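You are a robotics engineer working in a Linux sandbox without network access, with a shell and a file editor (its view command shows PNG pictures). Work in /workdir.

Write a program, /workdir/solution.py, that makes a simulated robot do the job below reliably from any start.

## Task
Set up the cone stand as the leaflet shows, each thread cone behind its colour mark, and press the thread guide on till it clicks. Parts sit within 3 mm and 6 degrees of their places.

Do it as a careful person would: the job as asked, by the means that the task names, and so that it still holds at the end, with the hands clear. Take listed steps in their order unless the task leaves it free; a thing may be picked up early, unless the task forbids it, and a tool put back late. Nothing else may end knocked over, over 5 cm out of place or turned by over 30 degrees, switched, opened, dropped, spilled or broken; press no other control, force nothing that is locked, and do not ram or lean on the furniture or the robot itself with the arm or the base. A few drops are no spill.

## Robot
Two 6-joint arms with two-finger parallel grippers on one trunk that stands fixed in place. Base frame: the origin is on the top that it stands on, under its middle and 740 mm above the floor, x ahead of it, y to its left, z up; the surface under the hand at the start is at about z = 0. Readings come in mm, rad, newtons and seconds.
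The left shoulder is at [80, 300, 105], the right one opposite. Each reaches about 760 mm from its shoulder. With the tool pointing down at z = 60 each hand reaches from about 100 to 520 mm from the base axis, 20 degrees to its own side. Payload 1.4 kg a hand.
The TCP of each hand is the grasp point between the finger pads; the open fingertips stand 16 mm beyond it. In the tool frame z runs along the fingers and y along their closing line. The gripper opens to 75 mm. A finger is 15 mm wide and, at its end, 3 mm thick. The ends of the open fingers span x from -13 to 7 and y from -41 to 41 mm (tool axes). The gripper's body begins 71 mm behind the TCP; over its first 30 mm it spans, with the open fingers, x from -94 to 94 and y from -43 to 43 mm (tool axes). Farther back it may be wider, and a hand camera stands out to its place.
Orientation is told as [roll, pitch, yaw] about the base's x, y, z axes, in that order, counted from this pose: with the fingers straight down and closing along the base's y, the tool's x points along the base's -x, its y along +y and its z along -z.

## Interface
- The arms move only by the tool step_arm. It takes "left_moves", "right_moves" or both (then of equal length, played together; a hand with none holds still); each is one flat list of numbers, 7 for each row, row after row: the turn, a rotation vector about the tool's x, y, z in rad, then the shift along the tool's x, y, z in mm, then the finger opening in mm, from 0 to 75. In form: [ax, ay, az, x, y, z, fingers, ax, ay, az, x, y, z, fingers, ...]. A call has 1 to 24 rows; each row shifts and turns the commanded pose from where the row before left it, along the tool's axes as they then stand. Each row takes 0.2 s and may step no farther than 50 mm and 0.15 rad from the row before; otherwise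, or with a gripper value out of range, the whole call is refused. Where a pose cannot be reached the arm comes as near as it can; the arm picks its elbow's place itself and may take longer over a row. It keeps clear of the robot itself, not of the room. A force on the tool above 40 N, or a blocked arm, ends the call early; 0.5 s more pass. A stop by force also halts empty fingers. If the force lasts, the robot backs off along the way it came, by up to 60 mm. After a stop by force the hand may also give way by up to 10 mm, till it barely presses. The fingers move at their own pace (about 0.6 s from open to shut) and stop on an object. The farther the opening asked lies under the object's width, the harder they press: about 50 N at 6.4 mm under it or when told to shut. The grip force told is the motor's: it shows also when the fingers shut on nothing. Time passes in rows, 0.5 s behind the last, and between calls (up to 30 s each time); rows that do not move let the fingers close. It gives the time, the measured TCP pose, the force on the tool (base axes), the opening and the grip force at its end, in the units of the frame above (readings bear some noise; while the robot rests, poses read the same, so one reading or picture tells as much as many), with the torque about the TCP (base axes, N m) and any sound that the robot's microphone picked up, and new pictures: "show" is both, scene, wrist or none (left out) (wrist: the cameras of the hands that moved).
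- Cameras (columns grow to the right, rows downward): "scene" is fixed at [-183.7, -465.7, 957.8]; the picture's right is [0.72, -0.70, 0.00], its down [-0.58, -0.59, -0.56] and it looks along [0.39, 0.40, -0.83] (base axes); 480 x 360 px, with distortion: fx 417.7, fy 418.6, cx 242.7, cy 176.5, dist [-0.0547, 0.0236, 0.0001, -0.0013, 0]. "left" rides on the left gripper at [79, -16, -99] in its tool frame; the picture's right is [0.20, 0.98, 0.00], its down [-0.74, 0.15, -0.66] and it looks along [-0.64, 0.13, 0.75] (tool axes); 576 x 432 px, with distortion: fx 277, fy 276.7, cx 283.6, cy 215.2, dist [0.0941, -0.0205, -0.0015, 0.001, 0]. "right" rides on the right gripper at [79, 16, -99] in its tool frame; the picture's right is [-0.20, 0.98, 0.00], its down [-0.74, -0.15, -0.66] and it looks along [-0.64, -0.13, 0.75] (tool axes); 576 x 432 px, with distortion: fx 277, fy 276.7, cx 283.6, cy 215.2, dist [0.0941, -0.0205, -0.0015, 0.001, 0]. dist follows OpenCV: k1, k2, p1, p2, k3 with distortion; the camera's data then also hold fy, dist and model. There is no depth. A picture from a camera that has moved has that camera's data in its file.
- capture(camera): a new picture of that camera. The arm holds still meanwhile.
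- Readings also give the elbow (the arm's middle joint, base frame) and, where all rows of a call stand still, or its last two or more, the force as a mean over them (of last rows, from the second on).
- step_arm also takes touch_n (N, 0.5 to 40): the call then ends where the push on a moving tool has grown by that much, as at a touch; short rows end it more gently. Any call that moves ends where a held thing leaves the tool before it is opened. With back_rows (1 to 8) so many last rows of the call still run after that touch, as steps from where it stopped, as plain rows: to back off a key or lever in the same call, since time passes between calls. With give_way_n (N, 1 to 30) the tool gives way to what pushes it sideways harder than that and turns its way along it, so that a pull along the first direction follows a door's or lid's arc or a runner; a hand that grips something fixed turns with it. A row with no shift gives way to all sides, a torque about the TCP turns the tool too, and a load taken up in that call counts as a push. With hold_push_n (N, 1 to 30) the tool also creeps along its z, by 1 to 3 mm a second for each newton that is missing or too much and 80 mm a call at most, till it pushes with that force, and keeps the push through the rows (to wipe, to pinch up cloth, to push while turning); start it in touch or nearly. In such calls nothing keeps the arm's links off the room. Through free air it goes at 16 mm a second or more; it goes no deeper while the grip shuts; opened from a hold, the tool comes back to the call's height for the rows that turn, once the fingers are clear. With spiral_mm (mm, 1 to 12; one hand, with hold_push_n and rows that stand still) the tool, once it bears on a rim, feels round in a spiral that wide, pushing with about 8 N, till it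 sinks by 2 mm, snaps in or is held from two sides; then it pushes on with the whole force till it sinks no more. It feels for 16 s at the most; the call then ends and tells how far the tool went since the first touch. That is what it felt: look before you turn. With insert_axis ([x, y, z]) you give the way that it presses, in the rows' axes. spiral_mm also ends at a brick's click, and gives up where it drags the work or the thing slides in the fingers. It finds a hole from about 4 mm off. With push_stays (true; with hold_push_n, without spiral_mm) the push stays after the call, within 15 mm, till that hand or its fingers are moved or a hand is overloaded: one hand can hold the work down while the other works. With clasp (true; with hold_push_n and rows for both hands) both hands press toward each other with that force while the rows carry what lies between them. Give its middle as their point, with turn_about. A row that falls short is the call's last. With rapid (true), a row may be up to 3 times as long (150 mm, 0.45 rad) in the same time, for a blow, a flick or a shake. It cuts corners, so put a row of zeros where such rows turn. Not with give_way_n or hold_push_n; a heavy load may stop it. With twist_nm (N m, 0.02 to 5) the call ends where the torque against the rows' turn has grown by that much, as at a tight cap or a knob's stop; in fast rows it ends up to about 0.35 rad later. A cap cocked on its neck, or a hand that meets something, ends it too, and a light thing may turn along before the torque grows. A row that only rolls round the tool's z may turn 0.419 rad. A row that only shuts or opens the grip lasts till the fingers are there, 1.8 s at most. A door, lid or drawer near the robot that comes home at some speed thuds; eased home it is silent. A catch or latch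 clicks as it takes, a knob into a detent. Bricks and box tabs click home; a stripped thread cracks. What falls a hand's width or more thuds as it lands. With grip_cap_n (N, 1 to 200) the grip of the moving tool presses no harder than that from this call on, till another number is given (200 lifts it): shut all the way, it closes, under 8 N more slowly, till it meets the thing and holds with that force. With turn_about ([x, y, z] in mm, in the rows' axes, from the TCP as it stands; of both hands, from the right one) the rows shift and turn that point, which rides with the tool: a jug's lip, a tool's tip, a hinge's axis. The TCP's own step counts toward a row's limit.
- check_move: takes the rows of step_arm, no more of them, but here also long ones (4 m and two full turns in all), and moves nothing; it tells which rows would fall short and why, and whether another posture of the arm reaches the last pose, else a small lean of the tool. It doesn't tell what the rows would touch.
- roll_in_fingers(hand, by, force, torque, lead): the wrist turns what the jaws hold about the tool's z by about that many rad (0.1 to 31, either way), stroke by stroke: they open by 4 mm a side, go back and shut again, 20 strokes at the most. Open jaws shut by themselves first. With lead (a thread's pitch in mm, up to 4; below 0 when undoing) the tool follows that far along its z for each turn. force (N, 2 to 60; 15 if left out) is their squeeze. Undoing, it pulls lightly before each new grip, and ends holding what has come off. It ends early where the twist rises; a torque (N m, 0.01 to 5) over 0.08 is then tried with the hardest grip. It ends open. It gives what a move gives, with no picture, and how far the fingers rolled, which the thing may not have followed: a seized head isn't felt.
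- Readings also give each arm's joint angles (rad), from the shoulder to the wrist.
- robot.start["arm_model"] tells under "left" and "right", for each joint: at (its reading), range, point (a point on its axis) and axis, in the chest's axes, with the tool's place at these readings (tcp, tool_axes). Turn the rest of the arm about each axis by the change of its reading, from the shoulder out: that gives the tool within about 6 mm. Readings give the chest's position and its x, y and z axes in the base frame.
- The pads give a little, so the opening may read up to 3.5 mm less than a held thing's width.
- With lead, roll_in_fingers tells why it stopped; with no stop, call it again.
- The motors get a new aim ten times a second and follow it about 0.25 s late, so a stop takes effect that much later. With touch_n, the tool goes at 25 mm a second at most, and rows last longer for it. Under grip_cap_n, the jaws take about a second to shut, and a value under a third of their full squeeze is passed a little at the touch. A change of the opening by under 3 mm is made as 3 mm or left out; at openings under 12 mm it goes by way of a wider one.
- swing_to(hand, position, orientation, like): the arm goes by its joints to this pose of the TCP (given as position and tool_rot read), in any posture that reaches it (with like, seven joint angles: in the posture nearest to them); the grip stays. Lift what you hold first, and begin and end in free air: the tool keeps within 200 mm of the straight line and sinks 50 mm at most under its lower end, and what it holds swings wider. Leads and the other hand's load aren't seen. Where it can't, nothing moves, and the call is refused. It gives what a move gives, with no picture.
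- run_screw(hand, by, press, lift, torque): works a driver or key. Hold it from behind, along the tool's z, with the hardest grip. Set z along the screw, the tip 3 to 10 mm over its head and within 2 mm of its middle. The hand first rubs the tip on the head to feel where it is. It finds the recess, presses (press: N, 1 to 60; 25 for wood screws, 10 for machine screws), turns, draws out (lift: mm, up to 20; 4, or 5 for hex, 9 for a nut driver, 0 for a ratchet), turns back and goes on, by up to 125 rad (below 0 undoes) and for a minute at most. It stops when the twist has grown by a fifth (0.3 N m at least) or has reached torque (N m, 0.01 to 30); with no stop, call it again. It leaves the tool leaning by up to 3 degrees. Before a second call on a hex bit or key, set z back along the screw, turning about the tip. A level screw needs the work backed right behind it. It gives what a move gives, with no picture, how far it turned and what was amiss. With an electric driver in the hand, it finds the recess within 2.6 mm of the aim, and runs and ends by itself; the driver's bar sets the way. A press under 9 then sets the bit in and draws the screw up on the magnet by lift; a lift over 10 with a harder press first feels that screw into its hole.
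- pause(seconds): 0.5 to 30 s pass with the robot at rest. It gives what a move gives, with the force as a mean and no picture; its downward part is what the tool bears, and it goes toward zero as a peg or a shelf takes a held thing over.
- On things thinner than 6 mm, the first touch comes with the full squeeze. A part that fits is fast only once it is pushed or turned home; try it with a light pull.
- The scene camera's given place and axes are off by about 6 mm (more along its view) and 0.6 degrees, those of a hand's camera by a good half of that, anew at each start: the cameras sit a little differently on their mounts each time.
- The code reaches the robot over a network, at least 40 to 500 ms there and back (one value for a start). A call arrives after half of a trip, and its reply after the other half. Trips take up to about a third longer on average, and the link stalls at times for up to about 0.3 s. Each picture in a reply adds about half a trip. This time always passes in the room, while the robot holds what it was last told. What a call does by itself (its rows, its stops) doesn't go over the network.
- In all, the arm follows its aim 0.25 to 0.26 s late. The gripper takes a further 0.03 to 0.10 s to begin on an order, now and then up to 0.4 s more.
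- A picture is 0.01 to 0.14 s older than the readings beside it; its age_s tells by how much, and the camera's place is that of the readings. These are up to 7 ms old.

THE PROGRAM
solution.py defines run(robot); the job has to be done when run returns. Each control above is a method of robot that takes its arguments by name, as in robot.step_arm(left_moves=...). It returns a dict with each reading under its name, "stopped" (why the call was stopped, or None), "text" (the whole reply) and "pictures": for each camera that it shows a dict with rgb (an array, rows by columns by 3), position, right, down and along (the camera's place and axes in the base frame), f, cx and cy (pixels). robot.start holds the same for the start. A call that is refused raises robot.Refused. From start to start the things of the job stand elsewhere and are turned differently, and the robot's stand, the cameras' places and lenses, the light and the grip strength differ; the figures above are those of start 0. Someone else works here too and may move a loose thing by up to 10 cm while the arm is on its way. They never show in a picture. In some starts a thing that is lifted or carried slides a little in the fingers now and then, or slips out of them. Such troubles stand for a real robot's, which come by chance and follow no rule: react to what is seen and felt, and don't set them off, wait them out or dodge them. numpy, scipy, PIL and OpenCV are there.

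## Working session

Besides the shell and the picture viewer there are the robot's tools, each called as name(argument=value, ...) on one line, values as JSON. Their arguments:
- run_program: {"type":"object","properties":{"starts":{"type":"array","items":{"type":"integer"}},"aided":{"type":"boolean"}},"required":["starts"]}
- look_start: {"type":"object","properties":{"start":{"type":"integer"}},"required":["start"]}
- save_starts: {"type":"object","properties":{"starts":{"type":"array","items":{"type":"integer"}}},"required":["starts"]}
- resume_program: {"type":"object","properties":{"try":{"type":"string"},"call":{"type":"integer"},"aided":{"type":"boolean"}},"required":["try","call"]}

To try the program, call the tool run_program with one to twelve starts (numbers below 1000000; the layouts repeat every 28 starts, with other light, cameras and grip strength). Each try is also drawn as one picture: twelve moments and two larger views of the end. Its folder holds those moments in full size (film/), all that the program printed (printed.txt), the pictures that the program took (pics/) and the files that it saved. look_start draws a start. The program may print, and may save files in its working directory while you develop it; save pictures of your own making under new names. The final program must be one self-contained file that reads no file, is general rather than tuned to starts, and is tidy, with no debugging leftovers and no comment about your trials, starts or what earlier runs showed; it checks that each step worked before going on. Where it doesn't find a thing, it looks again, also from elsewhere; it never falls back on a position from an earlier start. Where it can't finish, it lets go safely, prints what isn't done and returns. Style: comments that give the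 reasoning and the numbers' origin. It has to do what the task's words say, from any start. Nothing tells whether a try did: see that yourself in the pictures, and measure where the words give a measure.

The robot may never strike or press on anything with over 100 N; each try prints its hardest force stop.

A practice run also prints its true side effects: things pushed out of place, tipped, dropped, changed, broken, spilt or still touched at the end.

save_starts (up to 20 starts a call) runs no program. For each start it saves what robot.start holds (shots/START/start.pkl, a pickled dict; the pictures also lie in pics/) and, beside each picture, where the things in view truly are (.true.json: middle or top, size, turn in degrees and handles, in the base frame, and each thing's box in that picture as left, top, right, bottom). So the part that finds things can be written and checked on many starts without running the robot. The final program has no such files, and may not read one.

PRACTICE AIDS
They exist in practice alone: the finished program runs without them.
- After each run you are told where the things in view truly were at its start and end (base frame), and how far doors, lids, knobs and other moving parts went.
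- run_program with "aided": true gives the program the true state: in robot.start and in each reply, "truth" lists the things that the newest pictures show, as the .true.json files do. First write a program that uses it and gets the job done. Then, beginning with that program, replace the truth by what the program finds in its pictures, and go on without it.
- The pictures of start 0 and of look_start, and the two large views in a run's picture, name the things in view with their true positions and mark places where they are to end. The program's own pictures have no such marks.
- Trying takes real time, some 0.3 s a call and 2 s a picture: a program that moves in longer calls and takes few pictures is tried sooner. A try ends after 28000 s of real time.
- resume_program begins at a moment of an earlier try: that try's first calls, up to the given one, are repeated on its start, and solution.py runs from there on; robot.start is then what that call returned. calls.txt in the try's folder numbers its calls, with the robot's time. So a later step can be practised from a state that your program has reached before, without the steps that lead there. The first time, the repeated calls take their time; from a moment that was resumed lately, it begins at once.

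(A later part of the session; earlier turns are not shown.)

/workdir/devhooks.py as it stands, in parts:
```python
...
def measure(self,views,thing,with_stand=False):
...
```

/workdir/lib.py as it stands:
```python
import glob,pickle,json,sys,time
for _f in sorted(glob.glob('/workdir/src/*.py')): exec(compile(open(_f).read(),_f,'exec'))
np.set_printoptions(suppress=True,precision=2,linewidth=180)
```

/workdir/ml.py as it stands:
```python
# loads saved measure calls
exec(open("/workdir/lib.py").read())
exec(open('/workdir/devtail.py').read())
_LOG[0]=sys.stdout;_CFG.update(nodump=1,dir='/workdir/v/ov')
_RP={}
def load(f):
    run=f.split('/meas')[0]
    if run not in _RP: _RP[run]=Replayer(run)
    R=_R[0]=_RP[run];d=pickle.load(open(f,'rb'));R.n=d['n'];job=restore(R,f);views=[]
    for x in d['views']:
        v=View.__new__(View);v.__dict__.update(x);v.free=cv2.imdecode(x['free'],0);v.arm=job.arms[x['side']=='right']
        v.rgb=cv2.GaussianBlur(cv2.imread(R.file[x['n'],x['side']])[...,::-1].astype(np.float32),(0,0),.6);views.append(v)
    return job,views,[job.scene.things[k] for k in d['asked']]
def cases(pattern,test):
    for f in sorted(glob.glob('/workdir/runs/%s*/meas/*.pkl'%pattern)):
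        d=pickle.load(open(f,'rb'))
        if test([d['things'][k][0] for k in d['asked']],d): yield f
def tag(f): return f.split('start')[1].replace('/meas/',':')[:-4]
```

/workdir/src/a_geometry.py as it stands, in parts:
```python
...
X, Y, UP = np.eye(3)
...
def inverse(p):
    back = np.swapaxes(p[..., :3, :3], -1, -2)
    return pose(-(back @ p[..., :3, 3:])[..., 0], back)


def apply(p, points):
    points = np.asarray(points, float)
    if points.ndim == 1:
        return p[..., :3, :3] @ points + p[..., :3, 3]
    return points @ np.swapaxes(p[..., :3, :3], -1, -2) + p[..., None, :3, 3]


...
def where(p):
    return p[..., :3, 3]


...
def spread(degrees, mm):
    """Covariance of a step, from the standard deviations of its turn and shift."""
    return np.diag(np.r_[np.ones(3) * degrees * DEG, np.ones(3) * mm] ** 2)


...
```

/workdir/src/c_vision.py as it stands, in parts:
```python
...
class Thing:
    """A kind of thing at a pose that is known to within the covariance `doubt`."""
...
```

View /workdir/v/a.png

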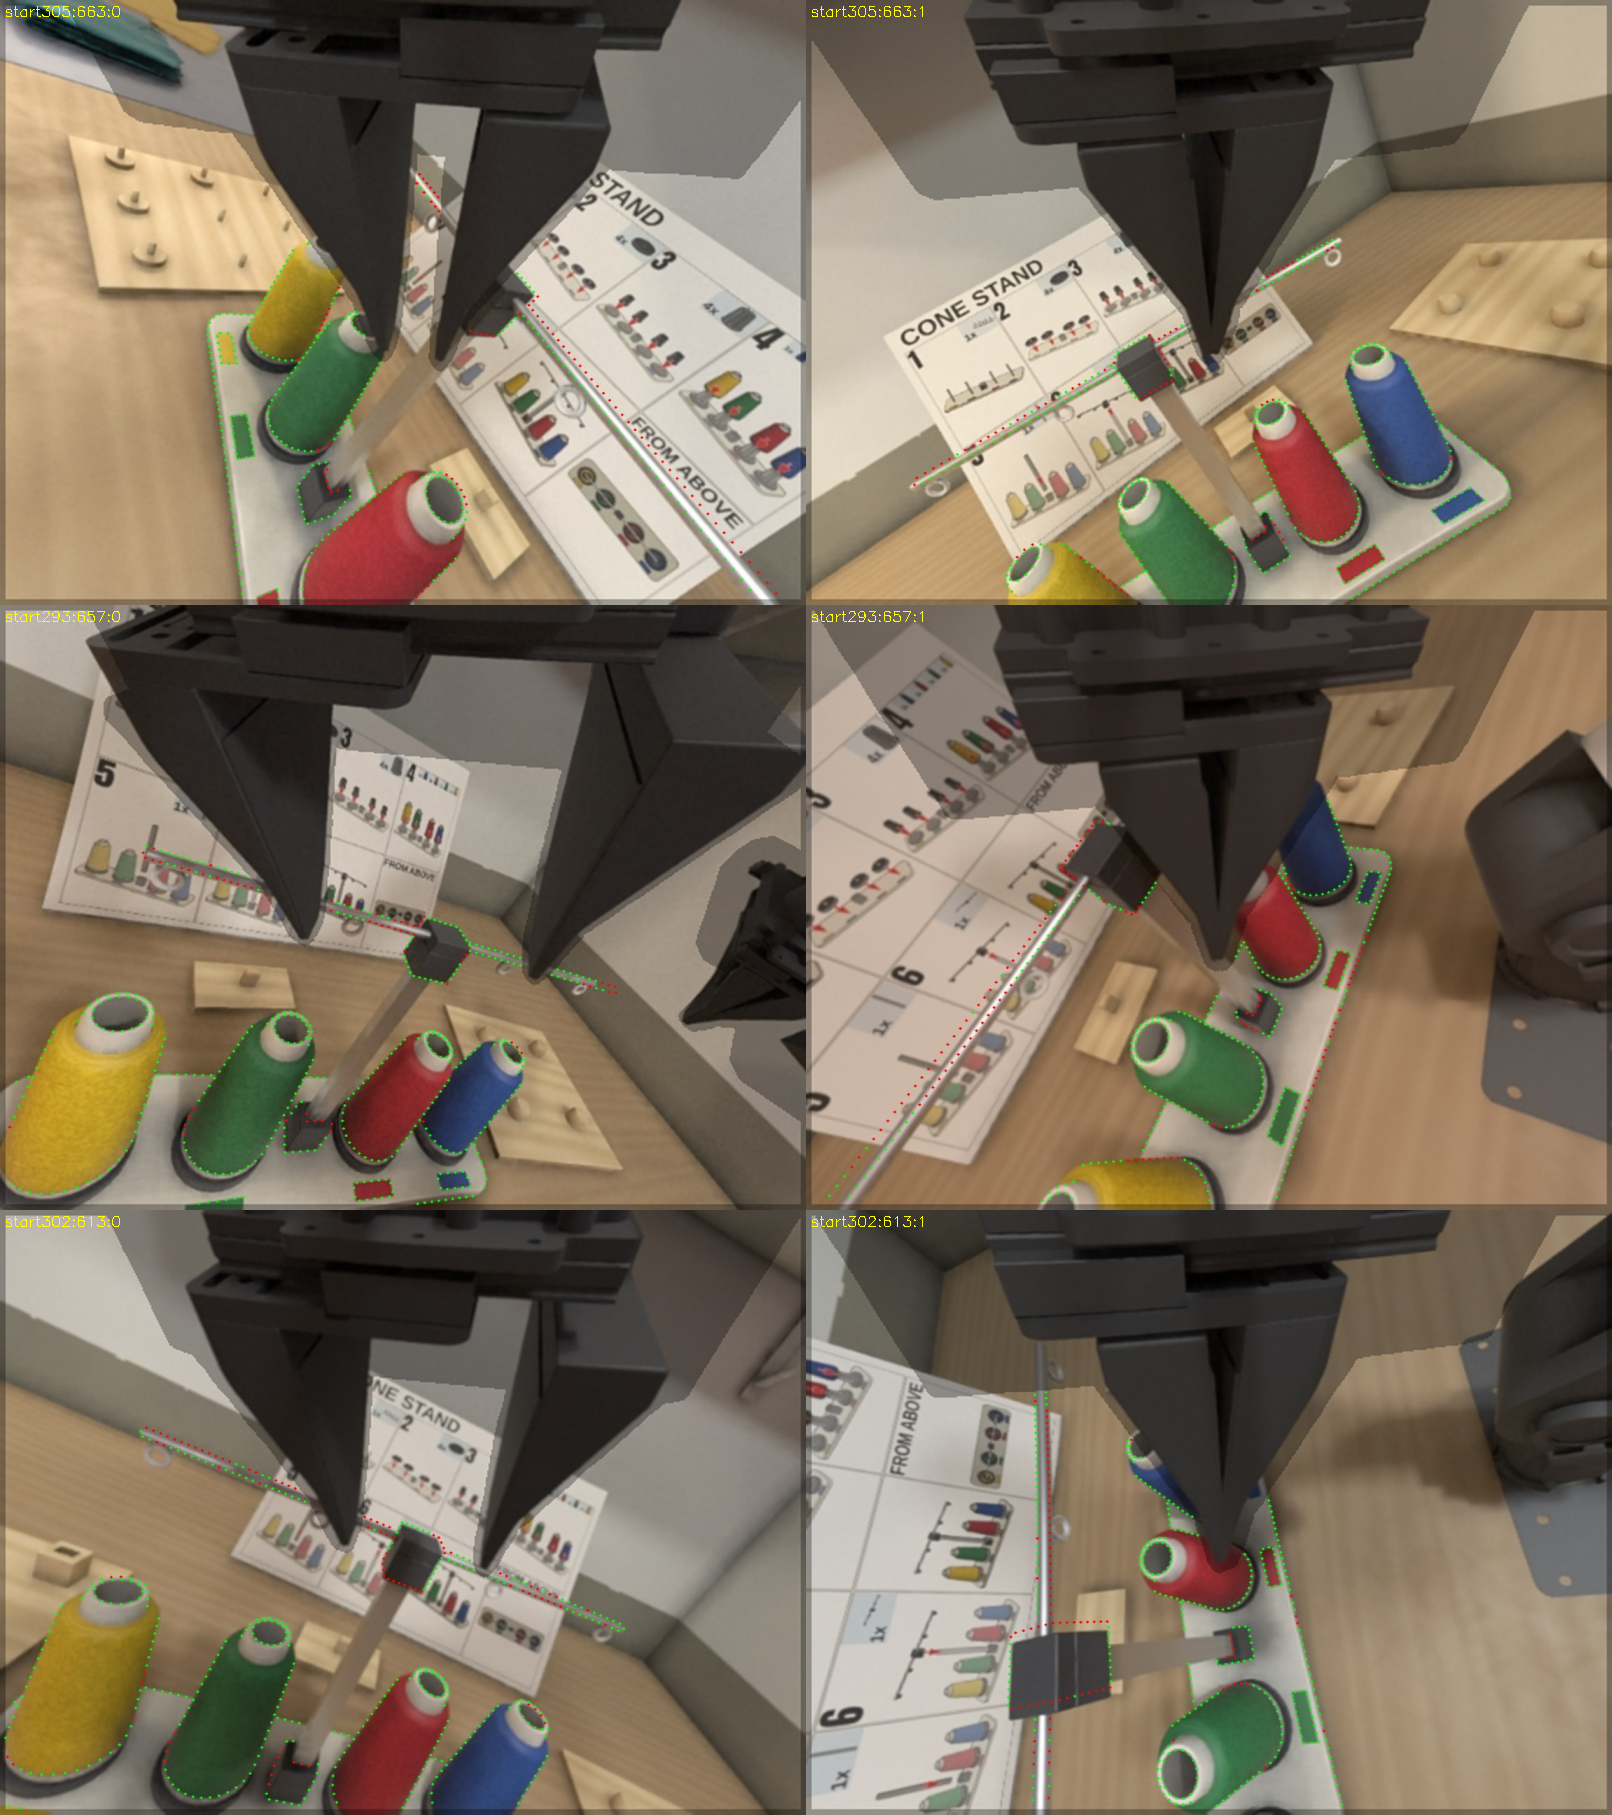

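```bash
cd /workdir && cat > st4.py <<'E'
exec(open('ml.py').read())
import re
_L=L
def L(*a): pass
data=[]
for run in sorted(glob.glob('/workdir/runs/%s_start*'%sys.argv[1])):
    log=open(run+'/dev.log').read().split('press #')[-1]
    for t,n in re.findall(r'TRUTH before y ([-0-9.]+).*?see #(\d+) v\d base',log,re.S): data.append((run+'/meas/%03d.pkl'%int(n),float(t)))
priors={'loose':spread(4,3),'tight':spread((1,.5,1),(.7,3,.5)),'mid':spread(1,(1,3,1)),'tight2':spread((.7,.4,.7),(.5,2.5,.3))}
res=[]
for f,t in data:
    row=[]
    for name,p in priors.items():
        job,views,th=load(f);g=th[-1];job.eyes.expected=lambda thing,arm:Thing(thing.kind,thing.place,p)
        try: found=job.eyes.measure(views,g,True);d=inverse(g.place)@found.place;row+=[apply(d,13*UP)[1],found.support]
        except Trouble: row+=[np.nan,0]
    res.append([t]+row);_L(tag(f),t,np.array(row[::2]),np.array(row[1::2]),where(d))
r=np.array(res);e=r[:,1::2]-np.where(r[:,:1]>2,3.7,0);np.set_printoptions(precision=2);_L(list(priors),np.nanmean(e,0),np.nanstd(e,0),np.nanmax(abs(e),0),np.isnan(e).sum(0))
E
OMP_NUM_THREADS=1 python3 st4.py 040
```

```text
280:627 0.0 [0.  0.  0.1 0. ] [0.7 0.7 0.7 0.7] [ 0.1  0.  -0.2]
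280:652 0.0 [-1.4 -0.9 -0.8 -0.8] [0.8 0.8 0.8 0.8] [-0.6 -0.8  1.4]
280:676 0.0 [0.3 0.7 0.7 0.7] [0.7 0.7 0.7 0.7] [0.5 0.8 0.2]
280:699 0.0 [-0.7 -0.7 -0.7 -0.7] [0.8 0.9 0.9 0.9] [-0.2 -0.7  0.1]
283:669 0.0 [-1.2 -0.9 -0.9 -0.8] [0.7 0.6 0.6 0.6] [-0.5 -0.9  1.2]
283:692 0.0 [-0.4 -0.5 -0.5 -0.6] [0.7 0.7 0.8 0.7] [-0.3 -0.6  1.7]
283:715 0.0 [-0.1 -0.6 -0.6 -0.4] [0.6 0.6 0.6 0.6] [ 0.4 -0.4  0.9]
283:737 0.0 [-0.1 -0.1 -0.2 -0.1] [0.8 0.7 0.7 0.7] [-0.2 -0.1 -0.3]
285:627 0.0 [ 0.3 -0.2  0.4 -0.3] [0.6 0.6 0.6 0.6] [-0.4 -0.4  0.3]
285:650 0.0 [-0.3 -0.1 -0.2  0. ] [0.7 0.7 0.7 0.7] [-0.1 -0.1  0.6]
285:674 0.0 [ 0.1  0.  -0.   0. ] [0.6 0.7 0.7 0.7] [ 0.1  0.1 -0. ]
285:697 0.0 [-0.2  0.  -0.1  0. ] [0.7 0.6 0.7 0.6] [-0.1 -0.   0.8]
287:688 0.0 [-1.4 -1.2 -1.2 -1.2] [0.7 0.7 0.7 0.7] [-0.1 -1.2  1.1]
287:715 0.0 [ 0.3 -0.  -0.2  0.1] [0.8 0.8 0.8 0.8] [ 0.3  0.2 -0. ]
287:737 0.0 [-0.5 -0.4 -0.4 -0.4] [0.7 0.7 0.7 0.8] [ 0.2 -0.4  0.1]
287:762 0.0 [-0.4 -0.4 -0.4 -0.3] [0.9 0.9 0.9 0.8] [-0.1 -0.4  0.2]
290:636 0.0 [1.2 0.8 0.8 0.8] [0.7 0.7 0.7 0.8] [0.  0.9 0.3]
290:660 4.0 [4.4 3.9 4.2 3.1] [0.8 0.8 0.8 0.8] [0.9 3.2 0.6]
290:683 0.0 [ 0.  -0.2 -0.1 -0.5] [0.7 0.6 0.6 0.6] [-0.9 -0.5  0.1]
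290:705 0.0 [0.6 0.2 0.3 0. ] [0.7 0.6 0.6 0.6] [-0.4  0.   0.3]
290:728 0.0 [-0.2 -0.6 -0.4 -0.8] [0.7 0.7 0.7 0.7] [-0.7 -0.7 -0.5]
292:643 0.0 [0.3 0.4 0.4 0.4] [0.8 0.8 0.8 0.8] [-0.4  0.4  0.3]
292:668 0.0 [-0.8 -0.7 -0.7 -0.7] [0.8 0.8 0.8 0.8] [-0.  -0.8  0.3]
292:691 0.0 [0.3 1.1 0.7 1.3] [0.7 0.7 0.6 0.7] [-0.9  1.3  1.1]
292:713 0.0 [-0.4  0.1 -0.   0.2] [0.8 0.8 0.8 0.9] [1.3 0.1 0.9]
293:610 -1.0 [-0.5 -0.4 -0.4 -0.4] [0.6 0.7 0.7 0.7] [-0.3 -0.5 -0.5]
293:634 -1.0 [-0.1 -0.1 -0.  -0.1] [0.8 0.8 0.8 0.8] [ 0.2 -0.1  1.2]
293:657 0.0 [-2.1  1.9  0.6  2.2] [0.6 0.5 0.5 0.5] [ 0.2  2.2 -0.2]
293:680 0.0 [-0.   0.1  0.   0.2] [0.7 0.7 0.7 0.7] [0.5 0.2 0.2]
293:704 -1.0 [-0.7 -0.6 -0.7 -0.6] [0.7 0.8 0.7 0.8] [-0.2 -0.6  0.6]
297:652 3.0 [3.3 3.4 3.5 3.5] [0.7 0.7 0.7 0.7] [-0.8  3.5  1.8]
297:675 0.0 [0.3 0.6 0.6 0.7] [0.8 0.8 0.8 0.8] [-0.1  0.7 -0.4]
297:701 0.0 [-0.3  0.2  0.1  0.5] [0.7 0.7 0.7 0.6] [-0.7  0.5  0.4]
297:724 0.0 [0.8 0.7 nan 0.8] [0.5 0.6 0.  0.6] [-0.6  0.7  0.3]
297:747 0.0 [-0.1  0.6 -0.1  0.5] [0.8 0.7 0.7 0.7] [0.6 0.5 1.1]
299:630 -1.1 [0.4 0.5 0.4 0.4] [0.7 0.7 0.7 0.7] [-0.2  0.3  0.3]
299:652 -0.1 [-0.3 -0.2 -0.3 -0.1] [0.7 0.7 0.6 0.7] [-0.  -0.1  0.8]
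299:676 -0.1 [0.8 0.8 0.8 0.9] [0.7 0.6 0.6 0.7] [0.3 0.9 0.1]
299:705 -0.1 [-1.   0.2 -0.2  0.5] [0.8 0.8 0.8 0.8] [0.3 0.5 0.9]
302:613 0.0 [-1.9 -1.3 -2.  -0.9] [0.7 0.7 0.7 0.7] [-0.1 -1.   0.7]
302:636 0.0 [-0.4 -0.3 -0.4 -0.2] [0.7 0.8 0.8 0.8] [ 0.1 -0.2 -0.2]
302:659 0.0 [-0.2 -0.5 -0.5 -0.5] [0.8 0.6 0.7 0.7] [ 0.2 -0.4  0.5]
302:682 0.0 [-0.1  0.3  0.1  0.5] [0.8 0.9 0.8 0.8] [-0.4  0.5  0.1]
303:624 0.0 [-0.9 -0.9 -0.9 -0.9] [0.7 0.7 0.7 0.7] [ 0.1 -0.8  0.2]
303:649 3.0 [2.7 2.7 2.7 2.8] [0.7 0.7 0.7 0.7] [-0.5  2.7  0.1]
303:672 0.0 [-0.8  0.2  0.   0.3] [0.6 0.7 0.8 0.7] [-0.1  0.3  0.2]
303:698 0.0 [0.8 1.1 1.  1.2] [0.8 0.8 0.8 0.8] [0.5 1.2 0. ]
303:723 0.0 [-0.3 -0.4 -0.4 -0.4] [0.7 0.8 0.8 0.8] [ 0.2 -0.4  0.2]
305:663 -1.0 [5.2 4.1 5.3 4.7] [0.6 0.6 0.6 0.6] [-1.7  4.7 -0.4]
305:684 0.0 [-0.1  1.   0.2  0.4] [0.6 0.6 0.6 0.6] [ 0.1  0.3 -0.1]
305:705 -1.0 [-0.9 -0.3 -0.3 -0.2] [0.9 0.8 0.8 0.8] [ 0.3 -0.3  1.4]
305:727 0.0 [1.  2.4 2.1 2.4] [0.6 0.6 0.6 0.6] [-0.2  2.4 -0.6]
305:750 0.0 [0.3 0.7 0.6 0.8] [0.8 0.7 0.8 0.7] [-0.2  0.8  0.1]
['loose', 'tight', 'mid', 'tight2'] [-0.12  0.1   0.02  0.13] [1.   0.91 0.98 0.97] [5.18 4.1  5.33 4.66] [0 0 1 0]
```

```bash
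cd /workdir && grep -l "met something" runs/040_start*/dev.log; grep -H '!!' runs/040_start*/dev.log | grep -v Done | cut -c1-120; cat lg.sh; W=200 ./lg.sh 040_start287 462 570
```

```text
runs/040_start287/dev.log
runs/040_start280/dev.log:!! #140 Setback: the fingers did not shut on the felt pad
runs/040_start285/dev.log:!! #324 Setback: the cone holder is not where it was
runs/040_start287/dev.log:!! #470 Setback: the right arm stopped in row 8 (right hand): the held thing left the tool; th
runs/040_start287/dev.log:!! #490 Setback: the fingers met something before the blue thread cone
runs/040_start287/dev.log:!! #510 Setback: the fingers met something before the blue thread cone
runs/040_start287/dev.log:!! #535 Setback: the fingers met something before the blue thread cone
runs/040_start290/dev.log:!! #116 Setback: the felt pad is not where it was
runs/040_start292/dev.log:!! #364 Setback: the cone holder is not on its pad
runs/040_start297/dev.log:!! #451 Setback: the right arm stopped in row 7 (right hand): the held thing left the tool; th
runs/040_start305/dev.log:!! #602 Setback: the thread guide does not go on
#!/bin/bash
# lg.sh RUN FROM TO : log lines between two call numbers
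awk -v a=$2 -v b=${3:-99999} '{if(match($0,/#[0-9]+/)) n=substr($0,RSTART+1,RLENGTH-1)+0} n>=a&&n<=b' runs/$1*/dev.log | grep -v '^    \|^  File' | sed 's/  */ /g;s/\[ /[/g;s/; the commanded pose.*//' | cut -c1-${W:-170}
 appr #465 short 0.0 miss [-0.4 -0.9 0.5] [0. 0. -0.] F [-0.3, -0.2, -0.2]
 grip #466 44.4 33.2
 grip #467 44.4 33.1
 see #469 v1 cone d[-0.2 -0.1 0.2] 0.2deg s0.69 n82 at [279. -502.4 35.6] 
 #470 r 22r [307.7 -438.8 152.7] F [0.1, 0.1, -0.3] w 25.5 0.0 stopped in row 8 (right hand): the held thing left the tool
!! #470 Setback: the right arm stopped in row 8 (right hand): the held thing left the tool
stock #485 4 views 1s missing []
== #485 1111s blue thread cone [268. -460. 39.] -> [132. 0. 20.] right cost 9.5 tilt 43 RELAY [138. 24. 60.] 2.9s
 see #489 v1 cone d[-1.4 1. 2.2] 0.1deg s0.98 n105 at [267. -459.3 40.9] 
 #490 r 9r [177.8 -453.8 71.6] F [-1.6, -0.6, -1.2] w 61.2 0.1 {'touch_n': 10.0} right hand out of reach, approached as far as the arm can: row 3 (row 3: the arm would meet the robot's body; short by 
 appr #490 short 48.9 miss [-34.5 -2.6 34.6] [-0.4 -0.1 0.2] F [-1.6, -0.6, -1.2]
!! #490 Setback: the fingers met something before the blue thread cone
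stock #505 4 views 1s missing []
== #505 1168s blue thread cone [268. -458. 41.] -> [132. 0. 20.] right cost 11.1 tilt 44 RELAY [138. 24. 60.] 4.0s
 see #509 v1 cone d[-0.8 -1.2 0.7] 0.6deg s0.96 n102 at [266.8 -459.1 41.3] 
 #510 r 10r [176.4 -452.8 72. ] F [-1.1, 0.5, 0.1] w 61.2 0.1 {'touch_n': 10.0} right hand out of reach, approached as far as the arm can: row 4 (row 4: the arm would meet the robot's body; short by 3
 appr #510 short 50.0 miss [-35.7 -2. 35. ] [0.4 -0. -0.5] F [-1.1, 0.5, 0.1]
!! #510 Setback: the fingers met something before the blue thread cone
stock #525 4 views 0s missing []
== #525 1228s blue thread cone [269. -458. 41.] -> [132. 0. 20.] right cost 10.3 tilt 55 RELAY [146. 117. 60.] 2.8s
 #528 r 12r [173. -440.3 80.1] F [-0.4, -0.5, 0.1] w 61.2 0.1 right hand out of reach, approached as far as the arm can: row 11 (row 11: the arm would meet the robot's body; short by 4.0 mm and 0.052 
 see #529 v1 cone d[-1.6 0.4 -4.6] 0.1deg s0.95 n101 at [267.1 -458. 36.1] 
 #530 r 3r [173. -440.3 80.1] F [0.3, 1.2, -0.1] w 61.2 0.0 right hand out of reach, approached as far as the arm can: row 1 (row 1: the arm would meet the robot's body; short by 4.0 mm and 0.035 rad)
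 see #531 v1 cone d[-0.1 -0. 0. ] 0.1deg s0.94 n98 at [267. -458. 36.1] 
 #532 r 3r [173. -440.3 80.1] F [0.0, 1.1, 0.4] w 61.2 0.1 right hand out of reach, approached as far as the arm can: row 1 (row 1: the arm would meet the robot's body; short by 5.0 mm and 0.035 rad)
 see #533 v1 cone d[-0. -0. -0.] 0.0deg s0.93 n97 at [267. -458. 36.1] 
 #534 r 3r [173. -440.3 80.1] F [-0.6, 0.0, 0.2] w 61.2 0.0 right hand out of reach, approached as far as the arm can: row 1 (row 1: the arm would meet the robot's body; short by 5.0 mm and 0.035 rad)
 appr #535 short 59.5 miss [-42.8 5.3 43. ] [0.6 1.7 -6.6] F [0.6, 0.5, 0.1]
!! #535 Setback: the fingers met something before the blue thread cone
stock #547 4 views 0s missing []
== #547 1280s blue thread cone [268. -459. 41.] -> [132. 0. 20.] right cost 12.4 tilt 50 2.7s
 see #551 v1 cone d[-1.2 1.5 -1.1] 0.2deg s0.96 n108 at [266.8 -457.5 39.4] 
 appr #557 short 0.0 miss [-0.2 0.5 -0.3] [-0.3 -0.1 -0.4] F [-0.1, 0.7, 0.5]
 grip #558 47.6 32.9
 grip #559 47.6 33.1
 see #561 v1 cone d[0.8 0.4 -1.8] 0.6deg s0.97 n117 at [267.2 -455.3 72.2] 
 watcher True 0.2s
 see #568 v2 base d[-1.1 1.1 1.3] 0.5deg s0.94 n299 | cone d[-0. 0.1 -0.3] 0.2deg s0.88 n146 rel [137.6 -0. 103.7] [-0.2 0.4] 
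```

```bash
cd /workdir && ls && wc -l src/* && cat devcfg* 2>/dev/null; grep -n "def check_upright" -A75 src/g_job.py
```

```text
__pycache__
bak
build.py
cal0.py
cal1.pkl
cal1.py
cal2.pkl
cal2.py
cal3.py
cal4.py
cal5.py
cal6.py
calls.py
cov.py
dbg.py
det0.py
dev.py
devcfg.json
devhooks.py
devtail.py
dg.sh
drill1.py
drill2.py
e.py
e1.py
e2.py
exp1.py
exp_g.py
fake.py
g1.txt
g11.txt
g2.txt
g6.txt
gb.py
gb2.py
geo.py
grab.py
hand0.py
hand1.py
jq.py
kfit.py
kin.py
lastcall.py
lg.sh
lib.py
lk.py
lk2.py
m.txt
m1.py
m1.txt
m2.py
m2.txt
mall.py
mc.py
mcb.py
ml.py
mont.py
mt.sh
old
oor.py
ovm.py
parts0.py
parts1.py
pics
plantest.py
pr.py
replay.py
runs
s1.txt
s2.txt
setexp.py
shots
solution.py
sq.py
src
st.py
st1.py
st2.py
st3.py
st4.py
start0
sub.py
surv.py
t.py
t1.py
t2.py
tab.py
top.py
unused.py
v
vdump.py
vl.py
vs.py
w1.py
w2.py
w3.py
x1.py
x_code.py
x_lean.py
z1.py
z2.py
   167 src/a_geometry.py
   315 src/b_arm.py
   301 src/c_vision.py
   237 src/d_things.py
   295 src/e_plans.py
   407 src/f_seeing.py
   390 src/g_job.py
  2112 total
{"draw":1,"most":12,"secs":4800,"lean":[4.5,-4.5,4.5,0]}
267:    def check_upright(self):
268-        """The mast has a degree of play in its socket. After the press it may stay there, with the guide 4 mm off."""
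269-        self.part = guide = self.scene.of(GUIDE)[0]
270-        self.checks_left -= 1
271-        views = [view for arm in self.arms for view in self.eyes.look_round(arm, where(guide.place) - 60 * UP, 1)]
272-        if not views:
273-            raise Trouble("no camera can be brought to see the thread guide")
274-        found = self.eyes.measure(views, guide, True)
275-        lean = apply(inverse(guide.place) @ found.place, HUB_TOP / 2 * UP)[1]      # along the base, its wide foot rights it
276-        self.upright = abs(lean) < 2
277-        if self.checks_left and not self.upright:
278-            self.straighten(guide, lean * guide.place[:3, 1])
279-
280-    def straighten(self, guide, lean):
281-        """The fingers close loosely round the place where the hub belongs; from that near, the mast rights itself."""
282-        arm, tool = self.scene.flanking(guide) or (None, None)
283-        if not arm:
284-            raise Trouble("no hand can set the mast upright")
285-        self.scene.setbacks.append(tool)
286-        hub, middle = apply(inverse(tool) @ guide.place, GUIDE.solids[0]), where(tool)
287-        arm.fingers(WIDE_OPEN)
288-        self.go(arm, tool @ pose(-BACK_OFF * UP))
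289-        tool = shifted(tool, apply(self.look([arm], guide).place, HUB_TOP / 2 * UP) - lean - middle)
290-        if arm.approach(tool, tool[:3, 2]) < 5:
291-            arm.fingers(np.ptp(hub[:, 1]) + 1.5)
292-            arm.fingers(WIDE_OPEN)
293-        arm.slide(arm.tool @ pose(-BACK_OFF * UP), 8)
294-
295-    def get_clear(self, arm):
296-        """Takes a hand out of whatever it was in the middle of. It keeps a part that it still holds."""
297-        scene, thing = self.scene, arm.load
298-        arm.fingers(arm.opening)
299-        if thing and arm.holding:
300-            return self.lift_off(arm)
301-        if thing:
302-            scene.update()
303-            above, beside, _ = self.seat.miss(thing)
304-            if beside < 8 and above < thing.kind.depth + 2 * HOVER:      # it may have dropped into place
305-                self.seat.take(thing)
306-            else:
307-                scene.things.remove(thing)
308-        arm.load, obstacles = None, scene.obstacles(arm)
309-        if arm.opening < WIDE_OPEN and (thing or arm.holding):
310-            arm.fingers(max(arm.width, arm.grip.width if thing else 0) + 12)
311-        if obstacles.gap(arm.bodies(arm.q[None]))[0] < 15 or thing:
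312-            ways = [between(arm.tool, shifted(arm.tool, BACK_OFF * way), 4) for way in (-arm.tool[:3, 2], UP)]
313-            ways = [way for way in ways if np.isfinite(arm.strain(way[-1], 0))]
314-            if ways:
315-                arm.slide(max(ways, key=lambda way: obstacles.gap(arm.bodies(arm.angles_for(way))).sum())[-1], 8)
316-
317-    def put_aside(self, arm):
318-        leg = self.scene.route(arm.load)
319-        if not leg:
320-            raise Trouble(f"no room to put the {arm.load.kind.name} down")
321-        self.set_down(arm, leg.give)
322-
323-    def sits_in_hand(self, arm):
324-        """Whether a load is about as it was taken. Its own hand's camera sees too little of the mast to tell."""
325-        try:
326-            return arm.load.kind is MAST or bool(self.look([arm], arm.load))
327-        except Trouble:
328-            return False
329-
330-    def regain(self):
331-        """After a setback: frees the hands, and finds out where everything is now."""
332-        scene, part = self.scene, self.part
333-        for arm in self.arms:
334-            self.get_clear(arm)
335-        self.fumbles += 1
336-        if self.carrier and not (self.fumbles < 4 and self.sits_in_hand(self.carrier)):      # a new grip may do better
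337-            self.put_aside(self.carrier)
338-        if self.carrier and scene.stand_found:
339-            return
340-        spots = [where(t.place) * (1, 1, 0) for t in (scene.stand, None if self.carrier else part) if t]
341-        self.eyes.search(spots, doubted=[part])
342-        for seat in self.open_seats():
```

```bash
cd /workdir && cat src/g_job.py
```

```text
# ---------------------------------------------------------------- the job

class Seat(namedtuple("Seat", "kind stand offset")):
    """Where a kind of part belongs on the base."""

    @property
    def place(self):
        return self.stand.place @ self.offset

    def miss(self, thing):
        """How far a part is above this seat, beside it, and turned from it."""
        step = step_between(self.place, self.kind.nearest(thing.place, self.place))
        return step[5], norm(step[3:5]), norm(step[:3])

    def over(self, arm, height):
        """The tool pose that holds the arm's load this high over the seat."""
        return self.kind.nearest(self.place @ pose(height * UP), arm.tool @ inverse(arm.grip.tool)) @ arm.grip.tool

    def take(self, thing):
        thing.place = self.kind.nearest(self.place, thing.place) if self.kind.round else self.place
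        thing.seat = inverse(self.stand.place) @ thing.place


class Job:
    def __init__(self, robot):
        self.arms = [Arm(robot, side) for side in ("left", "right")]
        self.scene = Scene(self.arms)
        self.eyes = Eyes(robot, self.scene)
        self.colours = None                   # of the marks
        self.part, self.seat = None, None     # what is being worked on
        self.fumbles = 0                      # setbacks since it was picked up
        self.legs_left = 60                   # for 14 parts, of which a few need two or three legs
        self.presses_left = 4                 # a guide that has not clicked by then would have to be forced
        self.checks_left = 4                  # of the finished stand
        self.upright = False
        for arm in self.arms:
            self.eyes.measure_mount(arm, robot.start["pictures"][arm.side])

    @property
    def carrier(self):
        return next((arm for arm in self.arms if arm.load), None)

    @property
    def clicked(self):
        return any(sound in arm.heard for arm in self.arms for sound in ("click", "snap"))

    def prepare(self):
        for arm in self.arms:      # straight up from between whatever is near, then back toward the shoulder
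            arm.slide(shifted(aimed(yaw_of(arm.tool @ DOWNWARD), 15 * DEG), where(arm.tool) * (1, 1, 0) + 175 * UP))
            arm.slide(arm.drawn_in(arm.q[0], 170), 25)
        views = self.eyes.survey()
        self.colours = self.eyes.read_marks(views)
        self.scene.stand.kind = base(self.colours)
        self.eyes.search([], views[3:])

    def open_seats(self):
        """The empty seats of the first of the leaflet's steps that is not done."""
        on_pad, on_mast = PLATE_TOP + 8, PLATE_TOP + MAST_LENGTH - GUIDE.depth
        steps = [[(PAD, u, PLATE_TOP) for u in SPINDLES], [(HOLDER, u, on_pad) for u in SPINDLES],
                 [(CONES[colour], u, on_pad) for colour, u in zip(self.colours, SPINDLES)],
                 [(MAST, 0, PLATE_TOP)], [(GUIDE, 0, on_mast)]]
        self.scene.update()
        for step in steps:
            empty = [Seat(kind, self.scene.stand, pose((u, 0, z))) for kind, u, z in step
                     if not any(t.seat is not None and abs(t.seat[0, 3] - u) < 1 for t in self.scene.of(kind))]
            if empty:
                return empty
        return []

    def choose(self, things):
        """One of these parts and a seat for it, with the first leg of its route; None if no part has one.

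        Far seats come first, so that no hand has to reach over mounted parts; near parts, for the same reason.
        """
        pairs, best = [(thing, seat) for seat in self.open_seats() for thing in things if thing.kind is seat.kind], None
        stock = sum(where(thing.place) / len(pairs) for thing, _ in pairs)
        for thing, seat in sorted(pairs, key=lambda pair: (-norm(where(pair[1].place) - stock), where(pair[0].place)[0])):
            leg = self.scene.route(thing, seat.place)
            if leg and (best is None or leg.cost < best[2].cost):
                best = thing, seat, leg
            if best and best[2].cost < 2 * RELAY_COST:
                break
        return best

    def advance(self):
        """Picks up a part unless one is held, and brings it to its seat or to a place on the way there."""
        scene = self.scene
        self.legs_left -= 1
        if not self.carrier:
            self.part, free = None, [t for t in scene.things if isinstance(t.kind, Part) and t.seat is None]
            plate = Obstacles([apply(scene.stand.place, block(344, 96, 0, 100))])
            in_the_way = [t for t in free if plate.gap([s[None] for s in t.solids()])[0] < 0]
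            self.part, self.seat, leg = self.choose(in_the_way) or self.choose(free) or (None, None, None)
            if not leg:
                raise Trouble(f"no {self.open_seats()[0].kind.name} is to be seen that can be brought to its place")
            scene.setbacks.append(leg.take)      # till it has turned out otherwise
            self.pick(leg.arm, self.part, leg.grip, leg.take)
            scene.setbacks.pop()
        leg = scene.route(self.part, self.seat.place) or scene.route(self.part)
        if not leg:
            raise Trouble(f"no room to put the {self.part.kind.name} down")
        scene.setbacks.append(leg.give)
        if leg.last:
            self.put_on(leg.arm, self.seat, leg.give)
            scene.setbacks.pop()
        else:       # this one stays on the list: should it gain nothing, it is not done over again
            self.set_down(leg.arm, leg.give)
            self.look([leg.arm], self.part)

    def go(self, arm, tool):
        self.eyes.park(self.scene.other(arm))
        if not self.eyes.travel(arm, arm.angles_for(tool)):
            raise Trouble(f"no clear way for the {arm.side} hand")

    def look(self, arms, thing, with_stand=False):
        return self.eyes.measure([self.eyes.picture(arm) for arm in arms], thing, with_stand)

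    def lift_off(self, arm):
        """Raises a load till it is clear of any spindle, peg or socket."""
        self.scene.update()
        thing, rise = arm.load, LIFT + 5 - np.vstack(arm.load.solids())[:, 2].min()
        for above, beside, _ in (seat.miss(thing) for seat in self.open_seats() if seat.kind is thing.kind):
            rise = max(rise, thing.kind.depth + HOVER - above) if beside < 25 else rise
        if rise > 5:
            arm.slide(shifted(arm.tool, rise * UP), 5)

    def pick(self, arm, thing, grip, tool):
        kind = thing.kind
        arm.fingers(grip.width + kind.play)
        self.go(arm, tool @ pose(-BACK_OFF * UP))
        for _ in range(3):       # seen from here, the part's pose bears the same error as the hand's
            self.look([arm], thing)
            thing.place = kind.nearest(thing.place, tool @ inverse(grip.tool))
            tool = thing.place @ grip.tool
            if norm(where(tool @ pose(-BACK_OFF * UP)) - where(arm.tool)) < 7:
                break
            arm.slide(tool @ pose(-BACK_OFF * UP))
        short, height = arm.approach(tool, tool[:3, 2], 1.5), apply(tool, PINCH)[2]
        # Pads and the guide are held by the very fingertips; but beside a guide on its side, those may meet the table.
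        delicate = kind is PAD or (kind is GUIDE and height > 14)
        if kind is MAST and height < 22:      # lying, it is only 8 mm high: the fingertips feel for the table
            arm.sink(8)
            tool = shifted(tool, (where(arm.tool) - where(tool))[2] * UP)
        elif short > (4 if delicate else 7):
            raise Trouble(f"the fingers met something before the {kind.name}")
        for _ in range(2):       # felt springs back late, so the grip is slack for the first second
            arm.fingers(kind.shut, grip_cap_n=kind.squeeze)
        # The fingers centre the part and set it square between them; what they missed by otherwise stays.
        taken, width = nudged(grip.tool, step_between(tool, arm.tool) * (0, 1, 0, 1, 0, 1)), grip.width
        if kind is MAST:      # they also tell, better than pictures do, which face it lay on
            width = min(MAST_SIDES, key=lambda side: abs(side - arm.width))
            taken = taken if width == grip.width else about(UP, np.pi / 2) @ taken
        if not (kind.shut or width) - 6 < arm.width < width + 3:
            raise Trouble(f"the fingers did not shut on the {kind.name}")
        arm.load, arm.grip, self.fumbles = thing, Grip(0 * UP, taken, 0 * UP, width), 0
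        self.scene.mast_in_tray &= kind is not MAST
        self.lift_off(arm)
        if kind is not MAST:      # its own hand's camera sees too little of the mast
            self.look([arm], thing)
        if norm(where(arm.grip.tool) - where(taken)) > 13:      # it would not stay in the fingers for long
            arm.sink(np.vstack(thing.solids())[:, 2].min() + 5)
            self.release(arm)
            raise Trouble(f"the {kind.name} slid in the fingers")

    def post_watcher(self, arm, seat, seen=()):
        """Brings the other hand's camera to see the seat from the side, out of the carrying hand's way.

        Where the cones hide the socket, a view of the mast above them still tells where its foot is.
        """
        watcher, kind = self.scene.other(arm), seat.kind
        tip, seated = apply(seat.place, (kind.depth + HOVER / 2) * UP), seat.over(arm, 0)
        way = arm.angles_for(np.array([seat.over(arm, kind.depth / 2), seated, seated @ pose(-BACK_OFF * UP)]))
        wishes = dict(seen=seen, also=[solid for body in arm.bodies(way, loaded=False) for solid in body], steep=0.45,
                      across=unit((tip - where((watcher if seen else arm).camera)) * (1, 1, 0)))
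        aims = ((0, 200), (70, 200), (70, 300)) if kind is MAST else ((0, 150), (0, 260))
        return any(self.eyes.go_to_see(watcher, tip + higher * UP, distance, **wishes) for higher, distance in aims)

    def enter(self, arm, seat, cameras, thorough):
        """Lines the load up over its seat and lowers it by a part of the way; tells whether it went on."""
        thing, depth = arm.load, seat.kind.depth
        for _ in range(3):
            self.look(cameras, thing, True)
            miss = step_between(arm.tool, seat.over(arm, depth + HOVER))
            if norm(miss[3:]) < 8 and norm(miss[:3]) < 2.5 * DEG:
                break
            if norm(miss[3:]) > 30 or norm(miss[:3]) > 12 * DEG:       # more than the room kept round the hand allows for
                raise Trouble(f"the {thing.kind.name} is far off its line")
            arm.slide(seat.over(arm, depth + HOVER), 4)
        arm.approach(seat.over(arm, depth + 13), -UP, 0.8)      # the joints' slack is then taken up as it will stay
        views = [self.eyes.picture(camera) for camera in cameras]
        if thorough and len(cameras) > 1 and self.post_watcher(arm, seat, [cameras[1].q]):
            views.append(self.eyes.picture(cameras[1]))
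        self.eyes.measure(views, thing, True)
        arm.approach(seat.over(arm, depth + 3), -UP, 0.6)
        arm.sink((where(arm.tool) - where(seat.over(arm, depth - 14)))[2])
        above, beside, turned = seat.miss(self.look(cameras, thing, True))
        return above < depth - 6 and beside < 4.5 and turned < 10 * DEG

    def put_on(self, arm, seat, tool):
        scene, thing, kind = self.scene, arm.load, seat.kind
        hover = shifted(tool, (kind.depth + HOVER) * UP)
        self.go(arm, hover)
        cameras = [arm, scene.other(arm)] if self.post_watcher(arm, seat) else [arm]
        # A flat hand's camera looks past the stand. With no other to watch, it takes the stand's measure beforehand.
        if len(cameras) == 1 and flatness(tool) > 1 and self.eyes.go_to_see(arm, apply(seat.place, kind.depth * UP), 200):
            self.look(cameras, thing, True)
            self.go(arm, hover)
        for each in self.arms:      # only a click from now on counts
            each.heard = ""
        for attempt in range(3):      # the mast's foot is out of its own hand's sight, so that takes a third view
            if self.enter(arm, seat, cameras, attempt or kind is MAST):
                break
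            self.lift_off(arm)
        else:
            raise Trouble(f"the {kind.name} does not go on")
        arm.sink(seat.miss(thing)[0] + 3)
        scene.update()
        if seat.miss(thing)[0] > 16:      # the hand may wedge it on the last bit, which it then slides down by itself
            raise Trouble(f"the {kind.name} sticks on its way down")
        seat.take(thing)
        self.release(arm)
        if kind is HOLDER:
            if not self.eyes.fills([self.eyes.picture(arm)], thing):
                raise Trouble("the cone holder is not on its pad")
            return
        found = self.look(cameras, thing, True)
        if np.any(np.abs(seat.miss(found)) > (5, 5, 6 * DEG)):      # the task's limits, and 2 mm for the pictures' error
            thing.seat, thing.place = None, found.place
            raise Trouble(f"the {kind.name} does not sit right")

    def set_down(self, arm, tool):
        self.go(arm, shifted(tool, LIFT * UP))
        held_up = arm.approach(shifted(tool, 10 * UP), -UP, 3.0)
        ahead = DEAD_BAND if held_up else arm.sink((where(arm.tool) - where(tool))[2] + 8)
        arm.slide(shifted(arm.tool, max(ahead - 2, DEAD_BAND / 2) * UP))      # eases the push, or the hand would drop as it lets go
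        self.release(arm)

    def release(self, arm):
        self.scene.update()
        opening = arm.grip.width + arm.load.kind.play
        arm.load = None
        arm.fingers(opening)
        arm.slide(arm.tool @ pose(-BACK_OFF * UP), 8)

    def press_guide(self):
        """Held by its rod, the guide would cant under a firm push. So the shut fingers press on the hub itself."""
        self.part = guide = self.scene.of(GUIDE)[0]
        top = apply(guide.place, HUB_TOP * UP)
        arm, tool = self.scene.pressing(top) or (None, None)
        if not arm:
            raise Trouble("no hand can press on the thread guide")
        self.scene.setbacks.append(tool)
        arm.fingers(40)
        self.go(arm, shifted(tool, BACK_OFF * UP))
        tool = shifted(tool, apply(self.look([arm], guide).place, HUB_TOP * UP) - top)
        arm.fingers(0)
        arm.approach(shifted(tool, 4 * UP), -UP)
        arm.sink(16, 7)
        self.presses_left -= 1
        arm.press(lambda: self.clicked)
        arm.slide(shifted(arm.tool, BACK_OFF * UP))
        if not self.clicked:
            raise Trouble("the thread guide did not click")

    def check_upright(self):
        """The mast has a degree of play in its socket. After the press it may stay there, with the guide 4 mm off."""
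        self.part = guide = self.scene.of(GUIDE)[0]
        self.checks_left -= 1
        views = [view for arm in self.arms for view in self.eyes.look_round(arm, where(guide.place) - 60 * UP, 1)]
        if not views:
            raise Trouble("no camera can be brought to see the thread guide")
        found = self.eyes.measure(views, guide, True)
        lean = apply(inverse(guide.place) @ found.place, HUB_TOP / 2 * UP)[1]      # along the base, its wide foot rights it
        self.upright = abs(lean) < 2
        if self.checks_left and not self.upright:
            self.straighten(guide, lean * guide.place[:3, 1])

    def straighten(self, guide, lean):
        """The fingers close loosely round the place where the hub belongs; from that near, the mast rights itself."""
        arm, tool = self.scene.flanking(guide) or (None, None)
        if not arm:
            raise Trouble("no hand can set the mast upright")
        self.scene.setbacks.append(tool)
        hub, middle = apply(inverse(tool) @ guide.place, GUIDE.solids[0]), where(tool)
        arm.fingers(WIDE_OPEN)
        self.go(arm, tool @ pose(-BACK_OFF * UP))
        tool = shifted(tool, apply(self.look([arm], guide).place, HUB_TOP / 2 * UP) - lean - middle)
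        if arm.approach(tool, tool[:3, 2]) < 5:
            arm.fingers(np.ptp(hub[:, 1]) + 1.5)
            arm.fingers(WIDE_OPEN)
        arm.slide(arm.tool @ pose(-BACK_OFF * UP), 8)

    def get_clear(self, arm):
        """Takes a hand out of whatever it was in the middle of. It keeps a part that it still holds."""
        scene, thing = self.scene, arm.load
        arm.fingers(arm.opening)
        if thing and arm.holding:
            return self.lift_off(arm)
        if thing:
            scene.update()
            above, beside, _ = self.seat.miss(thing)
            if beside < 8 and above < thing.kind.depth + 2 * HOVER:      # it may have dropped into place
                self.seat.take(thing)
            else:
                scene.things.remove(thing)
        arm.load, obstacles = None, scene.obstacles(arm)
        if arm.opening < WIDE_OPEN and (thing or arm.holding):
            arm.fingers(max(arm.width, arm.grip.width if thing else 0) + 12)
        if obstacles.gap(arm.bodies(arm.q[None]))[0] < 15 or thing:
            ways = [between(arm.tool, shifted(arm.tool, BACK_OFF * way), 4) for way in (-arm.tool[:3, 2], UP)]
            ways = [way for way in ways if np.isfinite(arm.strain(way[-1], 0))]
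            if ways:
                arm.slide(max(ways, key=lambda way: obstacles.gap(arm.bodies(arm.angles_for(way))).sum())[-1], 8)

    def put_aside(self, arm):
        leg = self.scene.route(arm.load)
        if not leg:
            raise Trouble(f"no room to put the {arm.load.kind.name} down")
        self.set_down(arm, leg.give)

    def sits_in_hand(self, arm):
        """Whether a load is about as it was taken. Its own hand's camera sees too little of the mast to tell."""
        try:
            return arm.load.kind is MAST or bool(self.look([arm], arm.load))
        except Trouble:
            return False

    def regain(self):
        """After a setback: frees the hands, and finds out where everything is now."""
        scene, part = self.scene, self.part
        for arm in self.arms:
            self.get_clear(arm)
        self.fumbles += 1
        if self.carrier and not (self.fumbles < 4 and self.sits_in_hand(self.carrier)):      # a new grip may do better
            self.put_aside(self.carrier)
        if self.carrier and scene.stand_found:
            return
        spots = [where(t.place) * (1, 1, 0) for t in (scene.stand, None if self.carrier else part) if t]
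        self.eyes.search(spots, doubted=[part])
        for seat in self.open_seats():
            for thing in scene.of(seat.kind):
                if thing.seat is None and thing in scene.loose() and np.all(np.abs(seat.miss(thing)) < (7, 7, 10 * DEG)):
                    seat.take(thing)

    def work(self):
        """Goes on with the job from wherever it stands."""
        if self.colours is None:
            self.prepare()
        else:
            self.regain()
        while self.open_seats() and self.legs_left:
            self.advance()
        if not (self.open_seats() or self.clicked) and self.presses_left:
            self.press_guide()
        while self.clicked and not (self.open_seats() or self.upright) and self.checks_left:
            self.check_upright()

    def leave(self):
        """Puts down what is held and takes the hands away."""
        for arm in self.arms:
            self.get_clear(arm)
            if arm.load:
                self.put_aside(arm)
        for arm in self.arms:
            self.eyes.park(arm)
            arm.fingers(WIDE_OPEN)

    def report(self):
        if self.colours is None:
            return "Not done: nothing is set up, as the stand and its parts were not found."
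        if self.open_seats():
            names = ", ".join(seat.kind.name for seat in self.open_seats())
            return f"Not done: still to go on are {names}, and the parts of any later steps."
        if not self.clicked:
            return "Not done: the thread guide is on the mast, but it has not clicked."
        return "Done." if self.upright else "Not done: all parts are on, but the mast was not seen to stand upright."


def run(robot):
    job = Job(robot)
    for task, tries in ((job.work, 20), (job.leave, 3)):
        for _ in range(tries):
            try:
                task()
                break
            except (Trouble, robot.Refused) as trouble:
                print("Setback:", trouble)
    print(job.report())
```

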